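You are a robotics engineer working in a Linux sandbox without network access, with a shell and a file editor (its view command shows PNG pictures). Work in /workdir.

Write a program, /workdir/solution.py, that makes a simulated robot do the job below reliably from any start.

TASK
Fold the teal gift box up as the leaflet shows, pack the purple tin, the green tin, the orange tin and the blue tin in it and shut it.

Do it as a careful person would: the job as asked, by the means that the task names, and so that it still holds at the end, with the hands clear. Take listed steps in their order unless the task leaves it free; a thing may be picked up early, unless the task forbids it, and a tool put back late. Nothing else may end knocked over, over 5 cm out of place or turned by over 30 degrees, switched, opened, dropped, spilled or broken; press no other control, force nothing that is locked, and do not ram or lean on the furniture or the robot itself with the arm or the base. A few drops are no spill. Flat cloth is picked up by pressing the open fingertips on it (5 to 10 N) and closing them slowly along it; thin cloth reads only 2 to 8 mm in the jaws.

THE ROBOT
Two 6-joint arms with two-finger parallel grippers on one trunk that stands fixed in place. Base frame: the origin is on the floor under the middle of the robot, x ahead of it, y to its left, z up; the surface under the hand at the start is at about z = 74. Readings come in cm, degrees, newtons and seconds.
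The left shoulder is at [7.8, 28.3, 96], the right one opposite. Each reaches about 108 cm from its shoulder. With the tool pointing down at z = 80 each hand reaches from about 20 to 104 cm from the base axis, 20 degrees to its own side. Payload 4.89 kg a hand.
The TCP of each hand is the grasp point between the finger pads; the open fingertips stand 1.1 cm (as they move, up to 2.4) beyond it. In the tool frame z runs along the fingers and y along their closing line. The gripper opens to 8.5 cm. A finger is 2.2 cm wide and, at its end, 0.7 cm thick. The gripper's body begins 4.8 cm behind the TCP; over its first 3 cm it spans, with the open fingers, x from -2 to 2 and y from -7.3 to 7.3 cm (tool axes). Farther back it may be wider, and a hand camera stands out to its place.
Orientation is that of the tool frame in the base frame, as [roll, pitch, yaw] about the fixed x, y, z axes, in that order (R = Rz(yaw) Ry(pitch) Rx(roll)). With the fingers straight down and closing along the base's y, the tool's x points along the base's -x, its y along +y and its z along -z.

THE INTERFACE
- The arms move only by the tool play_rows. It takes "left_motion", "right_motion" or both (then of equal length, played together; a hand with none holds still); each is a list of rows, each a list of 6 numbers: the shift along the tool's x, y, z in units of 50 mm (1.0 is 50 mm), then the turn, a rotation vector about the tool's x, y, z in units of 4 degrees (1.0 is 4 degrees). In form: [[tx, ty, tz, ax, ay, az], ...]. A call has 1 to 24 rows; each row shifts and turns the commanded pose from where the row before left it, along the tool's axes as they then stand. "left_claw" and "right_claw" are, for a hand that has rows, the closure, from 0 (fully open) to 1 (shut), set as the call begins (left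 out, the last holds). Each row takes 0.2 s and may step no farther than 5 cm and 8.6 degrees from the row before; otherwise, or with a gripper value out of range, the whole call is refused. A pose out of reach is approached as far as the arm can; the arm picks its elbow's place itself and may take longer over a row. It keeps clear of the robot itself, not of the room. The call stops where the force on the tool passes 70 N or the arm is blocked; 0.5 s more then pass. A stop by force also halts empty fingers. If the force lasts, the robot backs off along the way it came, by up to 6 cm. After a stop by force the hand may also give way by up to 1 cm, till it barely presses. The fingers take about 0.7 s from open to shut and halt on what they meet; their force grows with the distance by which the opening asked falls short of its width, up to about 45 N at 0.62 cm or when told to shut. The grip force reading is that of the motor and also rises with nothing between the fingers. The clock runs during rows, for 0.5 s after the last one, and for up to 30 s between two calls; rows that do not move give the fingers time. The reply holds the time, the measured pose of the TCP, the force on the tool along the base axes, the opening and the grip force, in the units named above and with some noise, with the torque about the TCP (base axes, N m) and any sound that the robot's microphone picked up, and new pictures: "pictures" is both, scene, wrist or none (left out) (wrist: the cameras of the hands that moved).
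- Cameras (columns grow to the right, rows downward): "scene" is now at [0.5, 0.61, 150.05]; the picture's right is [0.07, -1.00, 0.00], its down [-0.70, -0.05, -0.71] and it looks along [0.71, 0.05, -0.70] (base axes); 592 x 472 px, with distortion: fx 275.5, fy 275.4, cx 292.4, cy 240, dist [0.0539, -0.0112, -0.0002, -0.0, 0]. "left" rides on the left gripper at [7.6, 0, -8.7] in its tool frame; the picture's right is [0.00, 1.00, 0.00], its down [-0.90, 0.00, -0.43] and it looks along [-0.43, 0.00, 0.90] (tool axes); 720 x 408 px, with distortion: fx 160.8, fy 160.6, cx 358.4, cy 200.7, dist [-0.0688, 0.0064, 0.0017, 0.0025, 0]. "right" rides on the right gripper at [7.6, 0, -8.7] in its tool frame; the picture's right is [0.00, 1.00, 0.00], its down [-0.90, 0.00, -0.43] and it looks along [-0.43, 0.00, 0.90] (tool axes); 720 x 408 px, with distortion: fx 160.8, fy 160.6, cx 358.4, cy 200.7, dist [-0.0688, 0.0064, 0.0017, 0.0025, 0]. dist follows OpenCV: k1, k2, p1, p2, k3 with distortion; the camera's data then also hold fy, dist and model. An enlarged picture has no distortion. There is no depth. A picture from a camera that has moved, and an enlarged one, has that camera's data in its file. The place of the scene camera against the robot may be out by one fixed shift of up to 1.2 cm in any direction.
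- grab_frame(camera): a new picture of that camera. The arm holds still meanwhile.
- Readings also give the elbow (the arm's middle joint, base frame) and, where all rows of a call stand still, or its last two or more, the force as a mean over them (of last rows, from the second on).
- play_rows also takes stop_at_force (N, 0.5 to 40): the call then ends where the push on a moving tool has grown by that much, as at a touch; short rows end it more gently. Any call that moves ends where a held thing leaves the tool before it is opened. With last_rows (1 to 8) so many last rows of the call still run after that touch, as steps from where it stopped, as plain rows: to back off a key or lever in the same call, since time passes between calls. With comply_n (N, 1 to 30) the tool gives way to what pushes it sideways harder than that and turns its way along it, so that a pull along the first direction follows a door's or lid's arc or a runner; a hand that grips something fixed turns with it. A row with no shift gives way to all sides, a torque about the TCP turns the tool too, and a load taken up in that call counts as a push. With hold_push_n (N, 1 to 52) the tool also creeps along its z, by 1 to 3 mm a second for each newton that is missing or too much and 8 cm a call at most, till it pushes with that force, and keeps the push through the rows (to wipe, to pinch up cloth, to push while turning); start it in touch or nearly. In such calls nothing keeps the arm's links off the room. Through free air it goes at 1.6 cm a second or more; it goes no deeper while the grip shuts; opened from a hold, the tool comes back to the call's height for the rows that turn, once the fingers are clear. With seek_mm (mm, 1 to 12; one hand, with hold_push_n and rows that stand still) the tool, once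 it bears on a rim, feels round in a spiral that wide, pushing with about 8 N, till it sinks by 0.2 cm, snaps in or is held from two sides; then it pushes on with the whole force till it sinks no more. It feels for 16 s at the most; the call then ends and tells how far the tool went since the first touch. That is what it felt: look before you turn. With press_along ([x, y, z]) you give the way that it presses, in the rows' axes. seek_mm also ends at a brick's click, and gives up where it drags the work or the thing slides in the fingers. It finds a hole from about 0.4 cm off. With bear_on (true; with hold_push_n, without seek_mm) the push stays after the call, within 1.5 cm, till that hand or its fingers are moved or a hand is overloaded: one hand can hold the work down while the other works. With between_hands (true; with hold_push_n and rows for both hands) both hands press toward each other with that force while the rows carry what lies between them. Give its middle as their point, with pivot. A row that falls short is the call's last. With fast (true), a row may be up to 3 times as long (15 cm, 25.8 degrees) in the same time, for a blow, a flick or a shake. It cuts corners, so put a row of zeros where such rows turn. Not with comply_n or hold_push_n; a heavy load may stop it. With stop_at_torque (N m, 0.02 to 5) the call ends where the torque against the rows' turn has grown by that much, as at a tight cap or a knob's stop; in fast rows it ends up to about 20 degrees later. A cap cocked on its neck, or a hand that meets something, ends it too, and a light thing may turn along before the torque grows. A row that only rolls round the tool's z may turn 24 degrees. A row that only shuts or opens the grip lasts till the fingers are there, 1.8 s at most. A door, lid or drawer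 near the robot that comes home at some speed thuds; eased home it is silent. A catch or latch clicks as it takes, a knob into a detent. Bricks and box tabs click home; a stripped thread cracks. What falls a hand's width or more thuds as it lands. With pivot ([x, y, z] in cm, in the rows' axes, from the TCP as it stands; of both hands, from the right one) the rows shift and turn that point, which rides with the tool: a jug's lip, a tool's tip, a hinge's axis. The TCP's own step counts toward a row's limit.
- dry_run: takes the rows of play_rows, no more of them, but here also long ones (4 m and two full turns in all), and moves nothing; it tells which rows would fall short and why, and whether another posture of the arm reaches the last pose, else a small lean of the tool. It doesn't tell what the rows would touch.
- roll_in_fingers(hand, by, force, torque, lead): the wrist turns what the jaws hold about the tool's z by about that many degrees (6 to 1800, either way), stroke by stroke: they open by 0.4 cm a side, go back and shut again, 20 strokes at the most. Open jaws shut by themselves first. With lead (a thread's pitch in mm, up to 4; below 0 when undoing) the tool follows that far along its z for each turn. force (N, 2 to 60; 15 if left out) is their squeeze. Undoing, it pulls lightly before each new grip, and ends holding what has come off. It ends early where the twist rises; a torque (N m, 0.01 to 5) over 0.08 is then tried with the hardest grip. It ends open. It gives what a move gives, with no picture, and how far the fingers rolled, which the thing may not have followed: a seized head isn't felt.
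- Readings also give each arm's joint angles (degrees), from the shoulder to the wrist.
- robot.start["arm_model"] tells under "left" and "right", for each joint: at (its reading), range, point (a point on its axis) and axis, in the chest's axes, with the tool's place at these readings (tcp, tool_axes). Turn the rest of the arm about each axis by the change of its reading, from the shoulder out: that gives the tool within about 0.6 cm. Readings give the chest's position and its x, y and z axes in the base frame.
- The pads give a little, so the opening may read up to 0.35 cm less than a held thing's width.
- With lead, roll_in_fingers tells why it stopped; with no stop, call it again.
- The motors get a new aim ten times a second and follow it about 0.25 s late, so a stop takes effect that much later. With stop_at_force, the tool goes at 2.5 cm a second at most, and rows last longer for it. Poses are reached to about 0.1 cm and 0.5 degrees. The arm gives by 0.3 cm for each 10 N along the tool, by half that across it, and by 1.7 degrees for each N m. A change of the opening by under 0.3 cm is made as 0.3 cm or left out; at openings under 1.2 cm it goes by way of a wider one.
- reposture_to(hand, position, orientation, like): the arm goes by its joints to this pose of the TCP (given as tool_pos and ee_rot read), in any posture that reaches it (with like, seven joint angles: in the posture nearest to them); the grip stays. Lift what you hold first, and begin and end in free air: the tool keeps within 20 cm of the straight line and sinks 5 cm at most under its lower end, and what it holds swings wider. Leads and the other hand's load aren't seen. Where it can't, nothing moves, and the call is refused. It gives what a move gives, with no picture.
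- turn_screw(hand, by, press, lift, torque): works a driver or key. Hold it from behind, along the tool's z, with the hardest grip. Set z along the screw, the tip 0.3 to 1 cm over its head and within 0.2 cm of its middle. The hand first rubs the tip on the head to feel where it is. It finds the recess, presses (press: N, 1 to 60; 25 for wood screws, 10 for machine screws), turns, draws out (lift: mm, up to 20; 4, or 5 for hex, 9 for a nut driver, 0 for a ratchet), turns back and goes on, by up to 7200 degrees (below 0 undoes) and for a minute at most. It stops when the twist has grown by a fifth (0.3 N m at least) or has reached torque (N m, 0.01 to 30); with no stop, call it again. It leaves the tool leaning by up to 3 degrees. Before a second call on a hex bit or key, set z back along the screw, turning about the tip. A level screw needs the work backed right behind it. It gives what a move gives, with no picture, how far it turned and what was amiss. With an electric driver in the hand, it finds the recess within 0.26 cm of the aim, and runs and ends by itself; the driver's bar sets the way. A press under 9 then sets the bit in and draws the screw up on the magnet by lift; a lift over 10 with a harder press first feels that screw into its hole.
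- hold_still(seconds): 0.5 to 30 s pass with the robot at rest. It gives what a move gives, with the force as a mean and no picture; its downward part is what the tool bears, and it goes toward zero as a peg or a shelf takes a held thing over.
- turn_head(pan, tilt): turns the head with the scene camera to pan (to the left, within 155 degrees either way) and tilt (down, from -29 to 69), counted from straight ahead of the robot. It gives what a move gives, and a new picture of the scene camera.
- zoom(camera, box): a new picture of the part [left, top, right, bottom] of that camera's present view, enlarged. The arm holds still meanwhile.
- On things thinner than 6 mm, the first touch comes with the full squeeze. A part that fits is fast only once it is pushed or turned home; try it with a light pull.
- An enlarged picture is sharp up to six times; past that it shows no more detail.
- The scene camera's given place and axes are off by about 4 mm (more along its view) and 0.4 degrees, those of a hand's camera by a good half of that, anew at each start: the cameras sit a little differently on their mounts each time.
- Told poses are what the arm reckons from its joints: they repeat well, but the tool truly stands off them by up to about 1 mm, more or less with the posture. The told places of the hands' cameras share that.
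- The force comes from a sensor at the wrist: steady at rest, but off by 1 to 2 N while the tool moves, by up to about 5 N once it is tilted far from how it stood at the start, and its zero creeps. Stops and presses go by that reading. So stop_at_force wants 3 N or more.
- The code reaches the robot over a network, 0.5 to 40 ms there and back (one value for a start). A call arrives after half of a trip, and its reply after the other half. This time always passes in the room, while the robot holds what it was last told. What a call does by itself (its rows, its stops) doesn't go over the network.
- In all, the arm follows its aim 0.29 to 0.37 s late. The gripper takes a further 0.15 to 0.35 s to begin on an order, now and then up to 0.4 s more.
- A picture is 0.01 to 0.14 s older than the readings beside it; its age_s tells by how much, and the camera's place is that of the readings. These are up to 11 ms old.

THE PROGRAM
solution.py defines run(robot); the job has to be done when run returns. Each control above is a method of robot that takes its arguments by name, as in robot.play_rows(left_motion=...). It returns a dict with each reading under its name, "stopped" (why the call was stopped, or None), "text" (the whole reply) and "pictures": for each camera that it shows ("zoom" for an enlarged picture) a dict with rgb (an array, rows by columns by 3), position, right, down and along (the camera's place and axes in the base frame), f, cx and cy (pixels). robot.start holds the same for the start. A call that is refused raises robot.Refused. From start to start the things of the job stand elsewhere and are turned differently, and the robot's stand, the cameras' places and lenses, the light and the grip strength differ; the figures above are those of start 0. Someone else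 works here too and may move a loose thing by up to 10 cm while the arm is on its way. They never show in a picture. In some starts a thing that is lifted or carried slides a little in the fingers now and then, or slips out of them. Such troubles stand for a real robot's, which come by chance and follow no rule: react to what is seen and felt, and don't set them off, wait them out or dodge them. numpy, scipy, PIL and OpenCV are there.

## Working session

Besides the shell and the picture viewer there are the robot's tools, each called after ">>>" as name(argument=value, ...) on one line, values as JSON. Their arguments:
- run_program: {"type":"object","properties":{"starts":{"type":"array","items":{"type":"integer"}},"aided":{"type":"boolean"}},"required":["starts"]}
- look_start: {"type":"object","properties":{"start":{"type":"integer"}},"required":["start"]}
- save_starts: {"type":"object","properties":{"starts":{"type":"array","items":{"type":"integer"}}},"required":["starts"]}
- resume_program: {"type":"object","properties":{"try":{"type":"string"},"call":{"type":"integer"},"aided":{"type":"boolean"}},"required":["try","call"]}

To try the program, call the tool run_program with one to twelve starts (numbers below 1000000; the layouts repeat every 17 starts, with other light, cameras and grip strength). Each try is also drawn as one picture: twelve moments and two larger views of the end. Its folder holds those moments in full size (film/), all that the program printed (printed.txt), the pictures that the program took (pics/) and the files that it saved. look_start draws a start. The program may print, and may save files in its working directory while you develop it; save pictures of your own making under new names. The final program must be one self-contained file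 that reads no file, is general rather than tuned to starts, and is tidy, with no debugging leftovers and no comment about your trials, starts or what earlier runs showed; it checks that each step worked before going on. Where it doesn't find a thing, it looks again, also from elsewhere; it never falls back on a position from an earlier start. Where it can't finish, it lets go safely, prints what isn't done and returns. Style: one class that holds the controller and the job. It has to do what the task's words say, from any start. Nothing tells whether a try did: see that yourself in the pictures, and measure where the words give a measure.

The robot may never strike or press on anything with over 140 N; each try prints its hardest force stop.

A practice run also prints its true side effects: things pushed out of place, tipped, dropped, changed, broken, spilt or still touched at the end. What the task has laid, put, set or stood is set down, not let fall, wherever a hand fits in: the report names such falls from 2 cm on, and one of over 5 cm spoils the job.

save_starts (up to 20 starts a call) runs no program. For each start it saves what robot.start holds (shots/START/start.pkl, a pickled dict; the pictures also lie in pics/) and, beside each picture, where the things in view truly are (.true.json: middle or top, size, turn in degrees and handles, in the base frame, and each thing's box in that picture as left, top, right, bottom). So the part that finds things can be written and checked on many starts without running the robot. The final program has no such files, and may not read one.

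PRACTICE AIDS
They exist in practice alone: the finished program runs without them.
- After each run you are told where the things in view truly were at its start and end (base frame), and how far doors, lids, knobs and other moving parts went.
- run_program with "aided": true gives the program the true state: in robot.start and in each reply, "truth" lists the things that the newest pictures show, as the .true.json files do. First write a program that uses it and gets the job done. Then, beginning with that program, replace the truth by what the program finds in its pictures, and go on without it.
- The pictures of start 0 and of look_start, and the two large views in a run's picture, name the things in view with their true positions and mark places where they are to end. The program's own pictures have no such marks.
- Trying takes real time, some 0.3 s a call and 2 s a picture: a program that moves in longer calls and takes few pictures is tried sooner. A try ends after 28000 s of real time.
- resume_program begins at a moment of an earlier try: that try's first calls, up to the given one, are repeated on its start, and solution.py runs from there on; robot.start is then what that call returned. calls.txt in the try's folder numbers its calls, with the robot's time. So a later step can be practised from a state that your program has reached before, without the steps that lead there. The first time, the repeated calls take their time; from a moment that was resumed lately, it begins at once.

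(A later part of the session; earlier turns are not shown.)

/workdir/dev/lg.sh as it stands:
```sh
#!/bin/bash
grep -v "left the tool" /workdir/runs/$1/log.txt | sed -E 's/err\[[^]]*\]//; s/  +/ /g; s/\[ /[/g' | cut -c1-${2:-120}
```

>>> run_program(starts=[34,35,36,37,39,41,42,44], aided=true)

```text
start 34: the program ran to its end; ended at 720 s after 334 calls; force stops 0; side effects: none; picture: runs/091_start34/film.png
truly, at the start (base frame, cm): teal gift box middle [76.9, 8.8, 74.1], turned 9.0 degrees; purple tin middle [80.6, -19.3, 75.1], turned -122.0 degrees; teal gift box inside top [76.9, 9.0, 74.3], turned 9.0 degrees; green tin middle [62.9, 47.6, 75.1], turned 110.0 degrees; orange tin middle [84.1, -33.5, 75.1], turned 47.0 degrees; blue tin middle [95.4, 26.5, 75.1], turned 107.0 degrees; teal gift box left lid wing middle [64.2, 28.5, 74.1], turned to 0.0 degrees (shut 90.0, open 0.0); teal gift box lid middle [73.5, 29.7, 74.1], turned to 0.0 degrees (shut 90.0, open 0.0); teal gift box left back ear middle [65.0, 17.8, 74.1], turned to 0.0 degrees (shut 90.0, open 0.0); teal gift box lid flap middle [71.9, 39.4, 74.1], turned to 0.0 degrees (shut 90.0, open 0.0); teal gift box left front ear middle [68.5, -3.7, 74.1], turned to -0.0 degrees (shut 90.0, open 0.0); teal gift box back wall middle [75.1, 19.5, 74.1], turned to -0.0 degrees (shut 90.0, open 0.0); teal gift box right lid wing middle [82.7, 31.5, 74.1], turned to 0.0 degrees (shut 90.0, open 0.0); teal gift box inner wall middle [79.4, -6.7, 74.1], turned to 0.0 degrees (shut 90.0, open 0.0); teal gift box wall top middle [79.0, -4.3, 74.1], turned to 0.0 degrees (shut 90.0, open 0.0); teal gift box front wall middle [78.6, -1.9, 74.1], turned to -0.0 degrees (shut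 90.0, open 0.0)
truly, at the end (base frame, cm): teal gift box middle [71.3, -6.9, 74.1], turned 1.0 degrees; purple tin middle [74.6, -9.9, 75.4], turned 176.0 degrees; teal gift box inside top [71.3, -6.8, 74.3], turned 1.0 degrees; green tin middle [74.5, -3.6, 75.4], turned 149.0 degrees; orange tin middle [68.2, -10.1, 75.4], turned 87.0 degrees; blue tin middle [68.2, -3.8, 75.4], turned 73.0 degrees
truly, parts that move: teal gift box left lid wing turns from 90 (shut) to 0 (open) degrees: 0 at the start, 0 to 159.5 on the way, 94 at the end; teal gift box lid turns from 90 (shut) to 0 (open) degrees: 0 at the start, -0.5 to 95.1 on the way, 95.1 at the end; teal gift box left back ear turns from 90 (shut) to 0 (open) degrees: 0 at the start, -13.9 to 150.6 on the way, 89.4 at the end; teal gift box lid flap turns from 90 (shut) to 0 (open) degrees: 0 at the start, 0 to 95.5 on the way, 84.5 at the end; teal gift box left front ear turns from 90 (shut) to 0 (open) degrees: -0 at the start, -13.9 to 160.4 on the way, 89.5 at the end; teal gift box back wall turns from 90 (shut) to 0 (open) degrees: -0 at the start, -0.3 to 87.2 on the way, 87.2 at the end; teal gift box right lid wing turns from 90 (shut) to 0 (open) degrees: 0 at the start, 0 to 160.8 on the way, 95 at the end; teal gift box inner wall turns from 90 (shut) to 0 (open) degrees: 0 at the start, 0 to 108.2 on the way, 88.7 at the end
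The box is folded, packed and shut.
nS90 fS90 nFe90 fFe90 FW89 WT90 IW89 nBe89 fBe87 nW94 fW95 fl84 BW87 lid95

start 35: the program ran to its end; ended at 716 s after 350 calls; force stops 0; side effects: none; picture: runs/091_start35/film.png
truly, at the start (base frame, cm): teal gift box middle [76.1, -11.7, 74.1], turned 32.0 degrees; purple tin middle [70.3, -37.5, 75.1], turned 18.0 degrees; teal gift box inside top [76.0, -11.6, 74.3], turned 32.0 degrees; green tin middle [75.3, 31.8, 75.1], turned 126.0 degrees; orange tin middle [71.9, -46.3, 75.1], turned -160.0 degrees; blue tin middle [79.3, 22.0, 75.1], turned -130.0 degrees; teal gift box lid flap middle [59.6, 14.5, 74.1], turned to 0.0 degrees (shut 90.0, open 0.0); teal gift box left side middle [67.3, -17.2, 74.1], turned to 0.0 degrees (shut 90.0, open 0.0); teal gift box left back ear middle [61.6, -8.1, 74.1], turned to 0.0 degrees (shut 90.0, open 0.0); teal gift box left lid wing middle [56.8, 1.4, 74.1], turned to 0.0 degrees (shut 90.0, open 0.0); teal gift box lid middle [64.8, 6.2, 74.1], turned to -0.0 degrees (shut 90.0, open 0.0); teal gift box left front ear middle [73.2, -26.6, 74.1], turned to -0.0 degrees (shut 90.0, open 0.0); teal gift box right lid wing middle [72.6, 11.4, 74.1], turned to 0.0 degrees (shut 90.0, open 0.0); teal gift box back wall middle [70.3, -2.6, 74.1], turned to -0.0 degrees (shut 90.0, open 0.0); teal gift box front wall middle [81.8, -20.9, 74.1], turned to -0.0 degrees (shut 90.0, open 0.0); teal gift box right back ear middle [79.1, 2.8, 74.1], turned to 0.0 degrees (shut 90.0, open 0.0)
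truly, at the end (base frame, cm): teal gift box middle [76.4, -7.0, 74.1], turned -1.0 degrees; blue tin middle [73.3, -3.8, 75.4], turned -166.0 degrees
truly, parts that move: teal gift box lid flap turns from 90 (shut) to 0 (open) degrees: 0 at the start, 0 to 96.7 on the way, 82.7 at the end; teal gift box left side turns from 90 (shut) to 0 (open) degrees: 0 at the start, 0 to 144 on the way, 89.6 at the end; teal gift box left back ear turns from 90 (shut) to 0 (open) degrees: 0 at the start, -22.5 to 150.3 on the way, 89.4 at the end; teal gift box left lid wing turns from 90 (shut) to 0 (open) degrees: 0 at the start, 0 to 161.9 on the way, 95.3 at the end; teal gift box lid turns from 90 (shut) to 0 (open) degrees: -0 at the start, -0.6 to 95 on the way, 95 at the end; teal gift box left front ear turns from 90 (shut) to 0 (open) degrees: -0 at the start, -22.5 to 161 on the way, 89.5 at the end; teal gift box right lid wing turns from 90 (shut) to 0 (open) degrees: 0 at the start, 0 to 164.1 on the way, 97.1 at the end; teal gift box back wall turns from 90 (shut) to 0 (open) degrees: -0 at the start, -0.3 to 87.2 on the way, 87.2 at the end
The box is folded, packed and shut.
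nS90 fS90 nFe90 fFe90 FW89 WT91 IW90 nBe89 fBe85 nW95 fW97 fl83 BW87 lid95

start 36: the program ran to its end; ended at 762 s after 379 calls; force stops 0; side effects: none; picture: runs/091_start36/film.png
truly, at the start (base frame, cm): teal gift box middle [74.0, -7.3, 74.1], turned -22.0 degrees; purple tin middle [88.2, -24.9, 75.1], turned -138.0 degrees; teal gift box inside top [74.0, -7.1, 74.3], turned -22.0 degrees; green tin middle [65.0, 29.0, 75.1], turned 8.0 degrees; orange tin middle [77.4, -37.9, 75.1], turned -88.0 degrees; blue tin middle [74.0, 30.8, 75.1], turned 146.0 degrees; teal gift box inner wall middle [68.0, -21.9, 74.1], turned to 0.0 degrees (shut 90.0, open 0.0); teal gift box wall top middle [68.9, -19.6, 74.1], turned to 0.0 degrees (shut 90.0, open 0.0); teal gift box left front ear middle [60.3, -13.6, 74.1], turned to -0.0 degrees (shut 90.0, open 0.0); teal gift box front wall middle [69.9, -17.3, 74.1], turned to -0.0 degrees (shut 90.0, open 0.0); teal gift box left back ear middle [68.5, 6.6, 74.1], turned to 0.0 degrees (shut 90.0, open 0.0); teal gift box left lid wing middle [73.4, 16.1, 74.1], turned to 0.0 degrees (shut 90.0, open 0.0); teal gift box right front ear middle [79.3, -21.4, 74.1], turned to -0.0 degrees (shut 90.0, open 0.0); teal gift box left side middle [64.4, -3.4, 74.1], turned to 0.0 degrees (shut 90.0, open 0.0); teal gift box lid middle [81.9, 12.3, 74.1], turned to 0.0 degrees (shut 90.0, open 0.0); teal gift box back wall middle [78.0, 2.8, 74.1], turned to -0.0 degrees (shut 90.0, open 0.0)
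truly, at the end (base frame, cm): teal gift box middle [71.6, -7.0, 74.1], turned 0.0 degrees; purple tin middle [74.5, -10.0, 75.4], turned 62.0 degrees; teal gift box inside top [71.6, -6.8, 74.3], turned 0.0 degrees; orange tin middle [68.0, -10.2, 75.4], turned -52.0 degrees; blue tin middle [68.6, -4.0, 75.4], turned 20.0 degrees
truly, parts that move: teal gift box inner wall turns from 90 (shut) to 0 (open) degrees: 0 at the start, 0 to 109 on the way, 89.1 at the end; teal gift box wall top turns from 90 (shut) to 0 (open) degrees: 0 at the start, 0 to 97.6 on the way, 90 at the end; teal gift box left front ear turns from 90 (shut) to 0 (open) degrees: -0 at the start, -12.8 to 161.4 on the way, 89.5 at the end; teal gift box front wall turns from 90 (shut) to 0 (open) degrees: -0 at the start, -0.2 to 92.9 on the way, 89.3 at the end; teal gift box left back ear turns from 90 (shut) to 0 (open) degrees: 0 at the start, -12.7 to 151.8 on the way, 89.4 at the end; teal gift box left lid wing turns from 90 (shut) to 0 (open) degrees: 0 at the start, 0 to 159.8 on the way, 93.6 at the end; teal gift box right front ear turns from 90 (shut) to 0 (open) degrees: -0 at the start, -22.8 to 159.6 on the way, 89.5 at the end; teal gift box left side turns from 90 (shut) to 0 (open) degrees: 0 at the start, 0 to 140.5 on the way, 89.5 at the end
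The box is folded, packed and shut.
nS90 fS89 nFe90 fFe90 FW89 WT90 IW89 nBe89 fBe85 nW94 fW94 fl84 BW87 lid95

start 37: the program ran to its end; ended at 673 s after 320 calls; force stops 0; side effects: none; picture: runs/091_start37/film.png
truly, at the start (base frame, cm): teal gift box middle [71.8, -8.5, 74.1], turned -13.0 degrees; purple tin middle [61.8, -35.0, 75.1], turned 94.0 degrees; teal gift box inside top [71.8, -8.3, 74.3], turned -13.0 degrees; green tin middle [78.5, 32.1, 75.1], turned -63.0 degrees; orange tin middle [86.6, -34.6, 75.1], turned -85.0 degrees; blue tin middle [89.0, 24.0, 75.1], turned -32.0 degrees; teal gift box inner wall middle [68.1, -23.8, 74.1], turned to 0.0 degrees (shut 90.0, open 0.0); teal gift box wall top middle [68.7, -21.4, 74.1], turned to -0.0 degrees (shut 90.0, open 0.0); teal gift box left front ear middle [59.2, -16.8, 74.1], turned to -0.0 degrees (shut 90.0, open 0.0); teal gift box front wall middle [69.3, -19.0, 74.1], turned to -0.0 degrees (shut 90.0, open 0.0); teal gift box right front ear middle [79.2, -21.6, 74.1], turned to -0.0 degrees (shut 90.0, open 0.0); teal gift box left lid wing middle [67.7, 14.5, 74.1], turned to 0.0 degrees (shut 90.0, open 0.0); teal gift box left back ear middle [64.3, 4.4, 74.1], turned to 0.0 degrees (shut 90.0, open 0.0); teal gift box left side middle [61.8, -6.1, 74.1], turned to 0.0 degrees (shut 90.0, open 0.0); teal gift box lid middle [76.7, 12.1, 74.1], turned to 0.0 degrees (shut 90.0, open 0.0); teal gift box right side middle [81.8, -10.9, 74.1], turned to 0.0 degrees (shut 90.0, open 0.0)
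truly, at the end (base frame, cm): teal gift box middle [71.5, -6.8, 74.1], turned 0.0 degrees; purple tin middle [74.7, -9.6, 75.4], turned 42.0 degrees; teal gift box inside top [71.5, -6.6, 74.3], turned 0.0 degrees; green tin middle [75.0, -3.2, 75.4], turned -11.0 degrees; orange tin middle [68.1, -10.1, 75.4], turned -45.0 degrees; blue tin middle [68.6, -3.7, 75.4], turned -64.0 degrees
truly, parts that move: teal gift box inner wall turns from 90 (shut) to 0 (open) degrees: 0 at the start, 0 to 109.9 on the way, 89.9 at the end; teal gift box wall top turns from 90 (shut) to 0 (open) degrees: -0 at the start, -0 to 93.7 on the way, 89.2 at the end; teal gift box left front ear turns from 90 (shut) to 0 (open) degrees: -0 at the start, -20.1 to 160.7 on the way, 89.5 at the end; teal gift box front wall turns from 90 (shut) to 0 (open) degrees: -0 at the start, -0.2 to 92.3 on the way, 89.3 at the end; teal gift box right front ear turns from 90 (shut) to 0 (open) degrees: -0 at the start, -19.4 to 161.4 on the way, 89.5 at the end; teal gift box left lid wing turns from 90 (shut) to 0 (open) degrees: 0 at the start, 0 to 158.5 on the way, 93.3 at the end; teal gift box left back ear turns from 90 (shut) to 0 (open) degrees: 0 at the start, -20.1 to 148.9 on the way, 89.4 at the end; teal gift box left side turns from 90 (shut) to 0 (open) degrees: 0 at the start, 0 to 143.1 on the way, 89.6 at the end
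The box is folded, packed and shut.
nS90 fS90 nFe90 fFe90 FW89 WT89 IW90 nBe89 fBe86 nW93 fW95 fl84 BW87 lid95

start 39: the program ran to its end; ended at 731 s after 337 calls; force stops 0; side effects: none; picture: runs/091_start39/film.png
truly, at the start (base frame, cm): teal gift box middle [70.0, -7.3, 74.1], turned 25.0 degrees; purple tin middle [94.1, -33.0, 75.1], turned -11.0 degrees; teal gift box inside top [69.9, -7.1, 74.3], turned 25.0 degrees; green tin middle [82.4, 14.8, 75.1], turned 61.0 degrees; orange tin middle [77.0, -38.0, 75.1], turned -150.0 degrees; blue tin middle [74.2, 25.6, 75.1], turned -112.0 degrees; teal gift box left front ear middle [65.3, -21.6, 74.1], turned to -0.0 degrees (shut 90.0, open 0.0); teal gift box left side middle [60.6, -11.6, 74.1], turned to 0.0 degrees (shut 90.0, open 0.0); teal gift box wall top middle [75.6, -19.4, 74.1], turned to -0.0 degrees (shut 90.0, open 0.0); teal gift box front wall middle [74.6, -17.1, 74.1], turned to -0.0 degrees (shut 90.0, open 0.0); teal gift box inner wall middle [76.6, -21.6, 74.1], turned to 0.0 degrees (shut 90.0, open 0.0); teal gift box left back ear middle [56.1, -1.9, 74.1], turned to 0.0 degrees (shut 90.0, open 0.0); teal gift box right front ear middle [84.0, -13.0, 74.1], turned to -0.0 degrees (shut 90.0, open 0.0); teal gift box back wall middle [65.4, 2.5, 74.1], turned to -0.0 degrees (shut 90.0, open 0.0); teal gift box right side middle [79.4, -2.9, 74.1], turned to 0.0 degrees (shut 90.0, open 0.0); teal gift box left lid wing middle [52.5, 8.2, 74.1], turned to 0.0 degrees (shut 90.0, open 0.0)
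truly, at the end (base frame, cm): teal gift box middle [71.3, -7.1, 74.1], turned 1.0 degrees; teal gift box inside top [71.3, -6.9, 74.3], turned 1.0 degrees; orange tin middle [68.2, -10.1, 75.4], turned -108.0 degrees; blue tin middle [68.1, -3.8, 75.4], turned -143.0 degrees
truly, parts that move: teal gift box left front ear turns from 90 (shut) to 0 (open) degrees: -0 at the start, -13.6 to 162.4 on the way, 89.5 at the end; teal gift box left side turns from 90 (shut) to 0 (open) degrees: 0 at the start, 0 to 140.9 on the way, 89.6 at the end; teal gift box wall top turns from 90 (shut) to 0 (open) degrees: -0 at the start, -0 to 97.8 on the way, 89.7 at the end; teal gift box front wall turns from 90 (shut) to 0 (open) degrees: -0 at the start, -0.2 to 92.1 on the way, 89.3 at the end; teal gift box inner wall turns from 90 (shut) to 0 (open) degrees: 0 at the start, 0 to 109 on the way, 89.4 at the end; teal gift box left back ear turns from 90 (shut) to 0 (open) degrees: 0 at the start, -13.6 to 150.7 on the way, 89.4 at the end; teal gift box right front ear turns from 90 (shut) to 0 (open) degrees: -0 at the start, -13.4 to 159.1 on the way, 89.5 at the end; teal gift box back wall turns from 90 (shut) to 0 (open) degrees: -0 at the start, -0.3 to 87.2 on the way, 87.2 at the end
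The box is folded, packed and shut.
nS90 fS90 nFe90 fFe90 FW89 WT90 IW89 nBe89 fBe87 nW94 fW94 fl84 BW87 lid95

start 41: the program ran to its end; ended at 805 s after 396 calls; force stops 0; side effects: none; picture: runs/091_start41/film.png
truly, at the start (base frame, cm): teal gift box middle [73.6, 7.1, 74.1], turned -48.0 degrees; purple tin middle [68.8, -32.4, 75.1], turned -25.0 degrees; teal gift box inside top [73.7, 7.2, 74.3], turned -48.0 degrees; green tin middle [74.9, 33.3, 75.1], turned -111.0 degrees; orange tin middle [73.7, -17.5, 75.1], turned 115.0 degrees; blue tin middle [87.8, 41.2, 75.1], turned -176.0 degrees; teal gift box inner wall middle [61.9, -3.4, 74.1], turned to 0.0 degrees (shut 90.0, open 0.0); teal gift box wall top middle [63.7, -1.7, 74.1], turned to -0.0 degrees (shut 90.0, open 0.0); teal gift box front wall middle [65.5, -0.1, 74.1], turned to -0.0 degrees (shut 90.0, open 0.0); teal gift box right front ear middle [72.2, -7.9, 74.1], turned to -0.0 degrees (shut 90.0, open 0.0); teal gift box left front ear middle [58.5, 7.5, 74.1], turned to -0.0 degrees (shut 90.0, open 0.0); teal gift box left side middle [66.8, 14.8, 74.1], turned to 0.0 degrees (shut 90.0, open 0.0); teal gift box right side middle [80.5, -0.6, 74.1], turned to 0.0 degrees (shut 90.0, open 0.0); teal gift box left back ear middle [74.8, 22.0, 74.1], turned to 0.0 degrees (shut 90.0, open 0.0)
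truly, at the end (base frame, cm): teal gift box middle [71.2, -7.3, 74.1], turned -1.0 degrees; teal gift box inside top [71.2, -7.1, 74.3], turned -1.0 degrees; blue tin middle [68.0, -3.8, 75.4], turned 139.0 degrees
truly, parts that move: teal gift box inner wall turns from 90 (shut) to 0 (open) degrees: 0 at the start, 0 to 107.7 on the way, 88.7 at the end; teal gift box wall top turns from 90 (shut) to 0 (open) degrees: -0 at the start, -0 to 97.6 on the way, 90.4 at the end; teal gift box front wall turns from 90 (shut) to 0 (open) degrees: -0 at the start, -0.2 to 93.2 on the way, 89.3 at the end; teal gift box right front ear turns from 90 (shut) to 0 (open) degrees: -0 at the start, -21.3 to 160.9 on the way, 89.5 at the end; teal gift box left front ear turns from 90 (shut) to 0 (open) degrees: -0 at the start, -13.8 to 160.1 on the way, 89.5 at the end; teal gift box left side turns from 90 (shut) to 0 (open) degrees: 0 at the start, 0 to 141 on the way, 89.6 at the end; teal gift box right side turns from 90 (shut) to 0 (open) degrees: 0 at the start, 0 to 143.6 on the way, 89.6 at the end; teal gift box left back ear turns from 90 (shut) to 0 (open) degrees: 0 at the start, -13.8 to 147.9 on the way, 89.4 at the end
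The box is folded, packed and shut.
nS90 fS90 nFe90 fFe90 FW89 WT90 IW89 nBe89 fBe89 nW93 fW96 fl84 BW87 lid95

start 42: the program ran to its end; ended at 730 s after 350 calls; force stops 0; side effects: none; picture: runs/091_start42/film.png
truly, at the start (base frame, cm): teal gift box middle [79.2, -15.5, 74.1], turned 22.0 degrees; purple tin middle [68.1, -38.1, 75.1], turned -109.0 degrees; teal gift box inside top [79.1, -15.3, 74.3], turned 22.0 degrees; green tin middle [70.5, 23.7, 75.1], turned 29.0 degrees; orange tin middle [93.4, -38.6, 75.1], turned -25.0 degrees; blue tin middle [81.1, 29.6, 75.1], turned 25.0 degrees; teal gift box left front ear middle [73.7, -29.5, 74.1], turned to -0.0 degrees (shut 90.0, open 0.0); teal gift box left side middle [69.6, -19.2, 74.1], turned to 0.0 degrees (shut 90.0, open 0.0); teal gift box front wall middle [83.2, -25.5, 74.1], turned to -0.0 degrees (shut 90.0, open 0.0); teal gift box wall top middle [84.1, -27.8, 74.1], turned to 0.0 degrees (shut 90.0, open 0.0); teal gift box left back ear middle [65.7, -9.2, 74.1], turned to 0.0 degrees (shut 90.0, open 0.0); teal gift box inner wall middle [85.0, -30.1, 74.1], turned to 0.0 degrees (shut 90.0, open 0.0); teal gift box lid flap middle [67.8, 13.4, 74.1], turned to 0.0 degrees (shut 90.0, open 0.0); teal gift box back wall middle [75.2, -5.4, 74.1], turned to -0.0 degrees (shut 90.0, open 0.0); teal gift box left lid wing middle [62.6, 1.0, 74.1], turned to 0.0 degrees (shut 90.0, open 0.0); teal gift box right front ear middle [92.8, -21.9, 74.1], turned to -0.0 degrees (shut 90.0, open 0.0)
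truly, at the end (base frame, cm): teal gift box middle [71.5, -6.9, 74.1], turned 0.0 degrees; teal gift box inside top [71.5, -6.7, 74.3], turned 0.0 degrees; blue tin middle [68.4, -3.7, 75.4], turned -11.0 degrees
truly, parts that move: teal gift box left front ear turns from 90 (shut) to 0 (open) degrees: -0 at the start, -12.5 to 159.8 on the way, 89.5 at the end; teal gift box left side turns from 90 (shut) to 0 (open) degrees: 0 at the start, 0 to 140.3 on the way, 89.5 at the end; teal gift box front wall turns from 90 (shut) to 0 (open) degrees: -0 at the start, -0.2 to 92.7 on the way, 89.3 at the end; teal gift box wall top turns from 90 (shut) to 0 (open) degrees: 0 at the start, 0 to 97.6 on the way, 90.4 at the end; teal gift box left back ear turns from 90 (shut) to 0 (open) degrees: 0 at the start, -12.5 to 149.6 on the way, 89.4 at the end; teal gift box inner wall turns from 90 (shut) to 0 (open) degrees: 0 at the start, 0 to 109.5 on the way, 88.9 at the end; teal gift box lid flap turns from 90 (shut) to 0 (open) degrees: 0 at the start, 0 to 96.1 on the way, 84.2 at the end; teal gift box back wall turns from 90 (shut) to 0 (open) degrees: -0 at the start, -0.3 to 90.6 on the way, 87.2 at the end
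The box is folded, packed and shut.
nS90 fS90 nFe90 fFe90 FW89 WT90 IW89 nBe89 fBe89 nW94 fW95 fl84 BW87 lid95

start 44: the program ran to its end; ended at 681 s after 319 calls; force stops 0; side effects: none; picture: runs/091_start44/film.png
truly, at the start (base frame, cm): teal gift box middle [74.5, -9.8, 74.1], turned 9.0 degrees; purple tin middle [76.2, -33.6, 75.1], turned -42.0 degrees; teal gift box inside top [74.5, -9.6, 74.3], turned 9.0 degrees; green tin middle [87.7, 28.8, 75.1], turned 72.0 degrees; orange tin middle [87.8, -34.6, 75.1], turned 175.0 degrees; blue tin middle [90.6, 18.8, 75.1], turned -74.0 degrees; teal gift box left front ear middle [66.0, -22.2, 74.1], turned to -0.0 degrees (shut 90.0, open 0.0); teal gift box lid flap middle [69.9, 20.9, 74.1], turned to 0.0 degrees (shut 90.0, open 0.0); teal gift box left lid wing middle [62.0, 10.0, 74.1], turned to 0.0 degrees (shut 90.0, open 0.0); teal gift box inner wall middle [76.9, -25.3, 74.1], turned to 0.0 degrees (shut 90.0, open 0.0); teal gift box lid middle [71.3, 11.1, 74.1], turned to 0.0 degrees (shut 90.0, open 0.0); teal gift box wall top middle [76.5, -22.9, 74.1], turned to 0.0 degrees (shut 90.0, open 0.0); teal gift box front wall middle [76.1, -20.5, 74.1], turned to -0.0 degrees (shut 90.0, open 0.0); teal gift box left side middle [64.3, -11.3, 74.1], turned to 0.0 degrees (shut 90.0, open 0.0); teal gift box right lid wing middle [80.5, 12.8, 74.1], turned to 0.0 degrees (shut 90.0, open 0.0); teal gift box left back ear middle [62.7, -0.7, 74.1], turned to 0.0 degrees (shut 90.0, open 0.0)
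truly, at the end (base frame, cm): teal gift box middle [71.2, -7.0, 74.1], turned 1.0 degrees; purple tin middle [74.1, -9.7, 75.4], turned -93.0 degrees; teal gift box inside top [71.2, -6.8, 74.3], turned 1.0 degrees; green tin middle [74.6, -3.6, 75.4], turned 127.0 degrees; orange tin middle [67.7, -10.4, 75.4], turned -139.0 degrees; blue tin middle [68.1, -4.0, 75.4], turned -88.0 degrees
truly, parts that move: teal gift box left front ear turns from 90 (shut) to 0 (open) degrees: -0 at the start, -12.6 to 160.7 on the way, 89.5 at the end; teal gift box lid flap turns from 90 (shut) to 0 (open) degrees: 0 at the start, 0 to 95.7 on the way, 84.3 at the end; teal gift box left lid wing turns from 90 (shut) to 0 (open) degrees: 0 at the start, 0 to 159.3 on the way, 93.3 at the end; teal gift box inner wall turns from 90 (shut) to 0 (open) degrees: 0 at the start, 0 to 108.7 on the way, 89.5 at the end; teal gift box lid turns from 90 (shut) to 0 (open) degrees: 0 at the start, -0.5 to 94.9 on the way, 94.9 at the end; teal gift box wall top turns from 90 (shut) to 0 (open) degrees: 0 at the start, 0 to 93 on the way, 89.8 at the end; teal gift box front wall turns from 90 (shut) to 0 (open) degrees: -0 at the start, -0.2 to 93 on the way, 89.3 at the end; teal gift box left side turns from 90 (shut) to 0 (open) degrees: 0 at the start, 0 to 140.4 on the way, 89.5 at the end
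The box is folded, packed and shut.
nS90 fS89 nFe90 fFe90 FW89 WT90 IW90 nBe89 fBe86 nW93 fW96 fl84 BW87 lid95
```

```bash
cd /workdir/dev; for s in 34 35 36 37 39 41 42 44; do echo == $s; ./lg.sh 091_start$s 130 | grep -E "TROUBLE|FAIL|STOP|out of reach|None|drawn|w4.5[0-9]|w0.9|tip \[.* 4\.[3-9][0-9]\] F \[.* [34][0-9]\.|tip \[.* 5\.[0-9]+\] F \[.* [34][0-9]\." | grep -v "WT5\|w4.2"; done
```

```text
== 34
[137 280s] r tip [0.08 -8.55 4.53] F [-7.17 0.07 34.17] w0.00 nS90 fS90 nFe89 fFe89 FW83 WT92 IW18
[152 314s] r tip [0.06 -8.34 0.62] F [-0.91 2.20 1.23] w0.92 nS88 FW90 WT72 IW108
[153 315s] r tip [0.09 -8.36 0.61] F [-0.28 0.51 0.60] w4.55 WT77 IW102
== 35
[153 297s] r tip [0.05 -8.60 4.55] F [-5.41 -0.86 32.73] w0.00 nS90 fS90 nFe89 fFe89 FW83 WT92 IW17
[168 329s] r tip [-0.04 -8.26 0.50] F [0.19 3.43 0.62] w0.91 FW90 WT71 IW109
[169 330s] r tip [0.01 -8.35 0.61] F [1.04 -0.53 0.34] w4.52 WT76 IW102
== 36
[153 298s] r tip [0.02 -8.58 4.50] F [-7.17 -1.16 34.04] w0.00 nS90 fS90 nFe92 fFe91 FW85 WT94 IW15
[170 332s] r tip [-0.01 -8.25 0.49] F [-0.29 3.40 -3.20] w0.94 FW90 IW109
[171 333s] r tip [0.00 -8.35 0.59] F [-0.03 0.42 0.15] w4.52 WT75 IW103
== 37
[115 240s] r tip [0.07 -8.49 4.52] F [-6.04 -0.55 32.83] w0.00 nS90 fS90 nFe95 fFe95 FW87 WT92 IW11
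[134 277s] r tip [-0.04 -8.30 0.53] F [-0.22 1.67 -0.43] w0.91 IW110
[135 279s] r tip [0.02 -8.28 0.65] F [0.12 -0.28 -0.05] w4.51 WT72 IW107
== 39
[140 292s] r tip [0.12 -8.54 4.52] F [-6.87 -0.62 33.48] w0.00 nS90 fS90 nFe92 fFe92 FW85 WT94 IW15
[155 325s] r tip [0.13 -8.33 0.60] F [0.53 2.89 0.06] w0.93 FW90 WT71 IW109
[156 326s] r tip [0.14 -8.40 0.71] F [-0.33 0.01 0.59] w4.54 WT77 IW102
== 41
[67 111s] pick green [74.87 34.74] None None
[197 370s] r tip [0.11 -8.62 4.58] F [-7.36 -2.20 35.25] w0.00 nS90 fS90 nFe89 fFe90 FW82 WT93 IW14
[214 406s] r tip [0.01 -8.40 0.64] F [-0.75 -0.79 1.58] w0.92 WT72 IW108
[215 408s] r tip [0.03 -8.30 0.63] F [0.26 -0.47 0.68] w4.52 WT77 IW102
== 42
[152 301s] r tip [0.01 -8.57 4.53] F [-6.45 0.24 35.04] w0.00 nS90 fS90 nFe89 fFe89 FW82 WT93 IW15
[167 334s] r tip [-0.04 -8.23 0.48] F [0.96 4.46 -0.71] w0.93 FW90 WT71 IW110
[168 335s] r tip [-0.03 -8.34 0.59] F [0.73 1.58 0.41] w4.51 WT77 IW102
== 44
[103 222s] r tip [0.06 -8.69 4.53] F [-7.71 -5.09 34.56] w0.00 nS90 fS90 nFe91 fFe89 FW73 WT93 IW16
[122 260s] r tip [-0.00 -8.30 0.53] F [-0.91 0.95 0.16] w0.92 IW109
[123 262s] r tip [0.02 -8.30 0.62] F [-0.52 -0.03 0.50] w4.52 IW106
[262 568s] pick orange [88.23 -34.57] None None
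```

View /workdir/runs/091_start41/film.png

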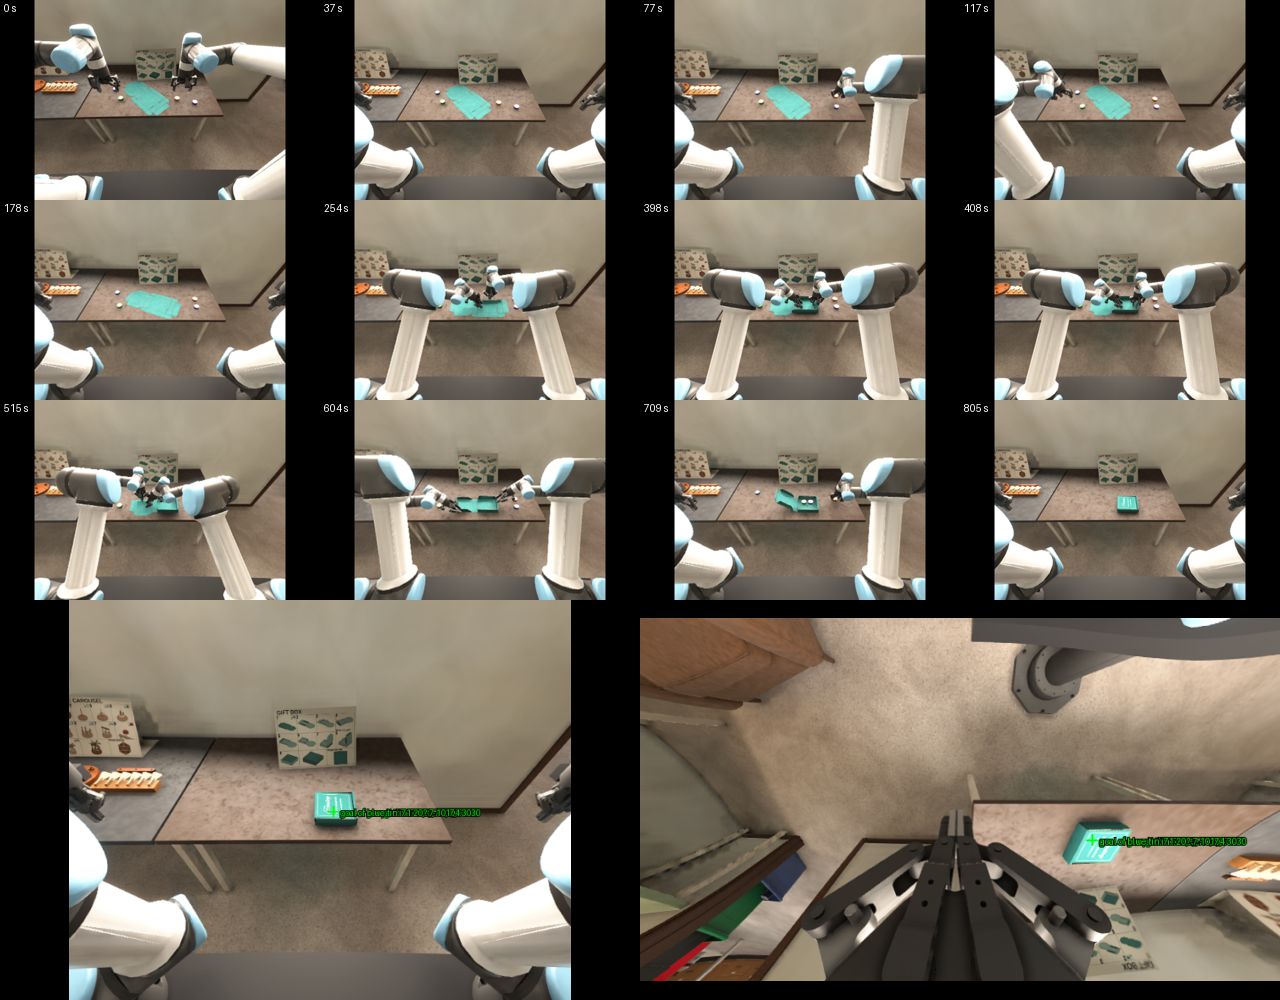

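```bash
cd /workdir/dev; for r in $(ls ../runs | grep -E "^0(56|65|7[7-9]|8[0-3])"); do [ -f ../runs/$r/log.txt ] && { echo == $r; ./lg.sh $r 130 | grep -E "w(2\.[0-9]+|1\.[0-9]+|0\.9.|4\.5.|3\.[01].) |rolled" | cut -d' ' -f3- | head -7; }; done; echo; ./lg.sh 091_start37 130 | sed -n '/w4.2/,/click/p' | tail -16;  ./lg.sh 091_start44 130 | grep -B3 -A6 "pick orange.*None"; ./lg.sh 091_start41 130 | grep -B3 -A6 "pick green.*None"
```

```text
== 065_start7
r tip [0.02 -7.71 0.34] F [-1.21 1.41 -0.70] w2.52 FW88 WT69 IW89
r tip [0.02 -8.03 0.41] F [-1.98 0.17 -0.46] w1.80 nS88 fS88 WT76 IW92
r tip [-0.01 -8.40 0.46] F [-1.79 -1.30 0.46] w0.92 FW90 WT72 IW108
== 077_start33
l tip [0.03 -7.71 0.35] F [1.42 -0.28 0.10] w2.45 FW88 WT59 IW99
l tip [0.04 -8.11 0.51] F [0.78 -1.34 0.20] w1.69 fS88 WT69 IW100
l tip [0.02 -8.45 0.52] F [2.72 -2.56 -1.84] w0.94 nS88 WT71 IW109
l tip [-0.04 -8.37 0.59] F [0.05 0.60 0.66] w4.54 IW107
rolled True nS88 fS88 nFe90 fFe90 FW90 WT71 IW107 nBe-10
== 078_start33
rolled False nS84 fS82 nFe88 fFe88 FW51 WT15 IW63 nBe-10
== 079_start33
rolled True nS88 fS88 nFe90 fFe90 FW90 WT75 IW104 nBe-10
== 080_start33
rolled False nS85 fS82 nFe91 fFe88 FW51 WT20 IW64 nBe-10
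== 081_start33
rolled True nS89 fS88 nFe90 fFe90 FW89 WT80 IW99 nBe-10
== 082_start33
rolled False nS86 fS82 nFe88 fFe88 FW51 WT41 IW68 nBe-10
== 083_start33
rolled False nS86 fS82 nFe88 fFe88 FW50 WT38 IW65 nBe-10

[242 527s] pick green [87.61 28.99] ('left', np.float64(15.0)) 4.56
[250 547s] look [71.22 -7.16 90.51] s0.90 
[257 554s] examine orange (array([16.76, -27.56, 0.00]), array([0.00, 0.00, 1.00])) err [0.43 0.03 0.04]
[262 568s] pick orange [88.23 -34.57] None None
[263 568s] look [71.20 -7.15 90.52] s0.91 
[264 568s] tin orange [81.28 -38.90] true [81.2, -38.9, 75.1]
[270 575s] examine orange (array([10.22, -31.85, 0.00]), array([0.00, 0.00, 1.00])) err [0.51 -0.01 0.04]
[274 584s] pick orange [81.71 -38.91] ('right', np.float64(15.0)) 4.6
[281 600s] look [71.22 -7.15 90.51] s0.90 
[291 608s] examine blue (array([19.50, 26.03, 0.00]), array([0.00, 0.00, 1.00])) err [-0.12 0.25 0.04]
[52 90s] look [73.58 7.19 41.83] s0.87 
[54 90s] tin green [74.62 34.59] true [74.7, 34.6, 75.1]
[62 96s] examine green (array([-19.67, 19.33, 0.00]), array([0.00, 0.00, 1.00])) err [0.17 0.14 0.00]
[67 111s] pick green [74.87 34.74] None None
[68 111s] look [73.57 7.18 41.82] s0.87 
[70 111s] tin green [69.15 32.14] true [69.2, 32.2, 75.1]
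[78 117s] examine green (array([-21.54, 13.53, 0.00]), array([0.00, 0.00, 1.00])) err [0.09 0.06 0.00]
[82 127s] pick green [69.29 32.26] ('left', np.float64(15.0)) 4.52
[89 141s] look [73.58 7.18 41.82] s0.86 
[93 141s] slide [-3.33 -14.18 48.43]
```

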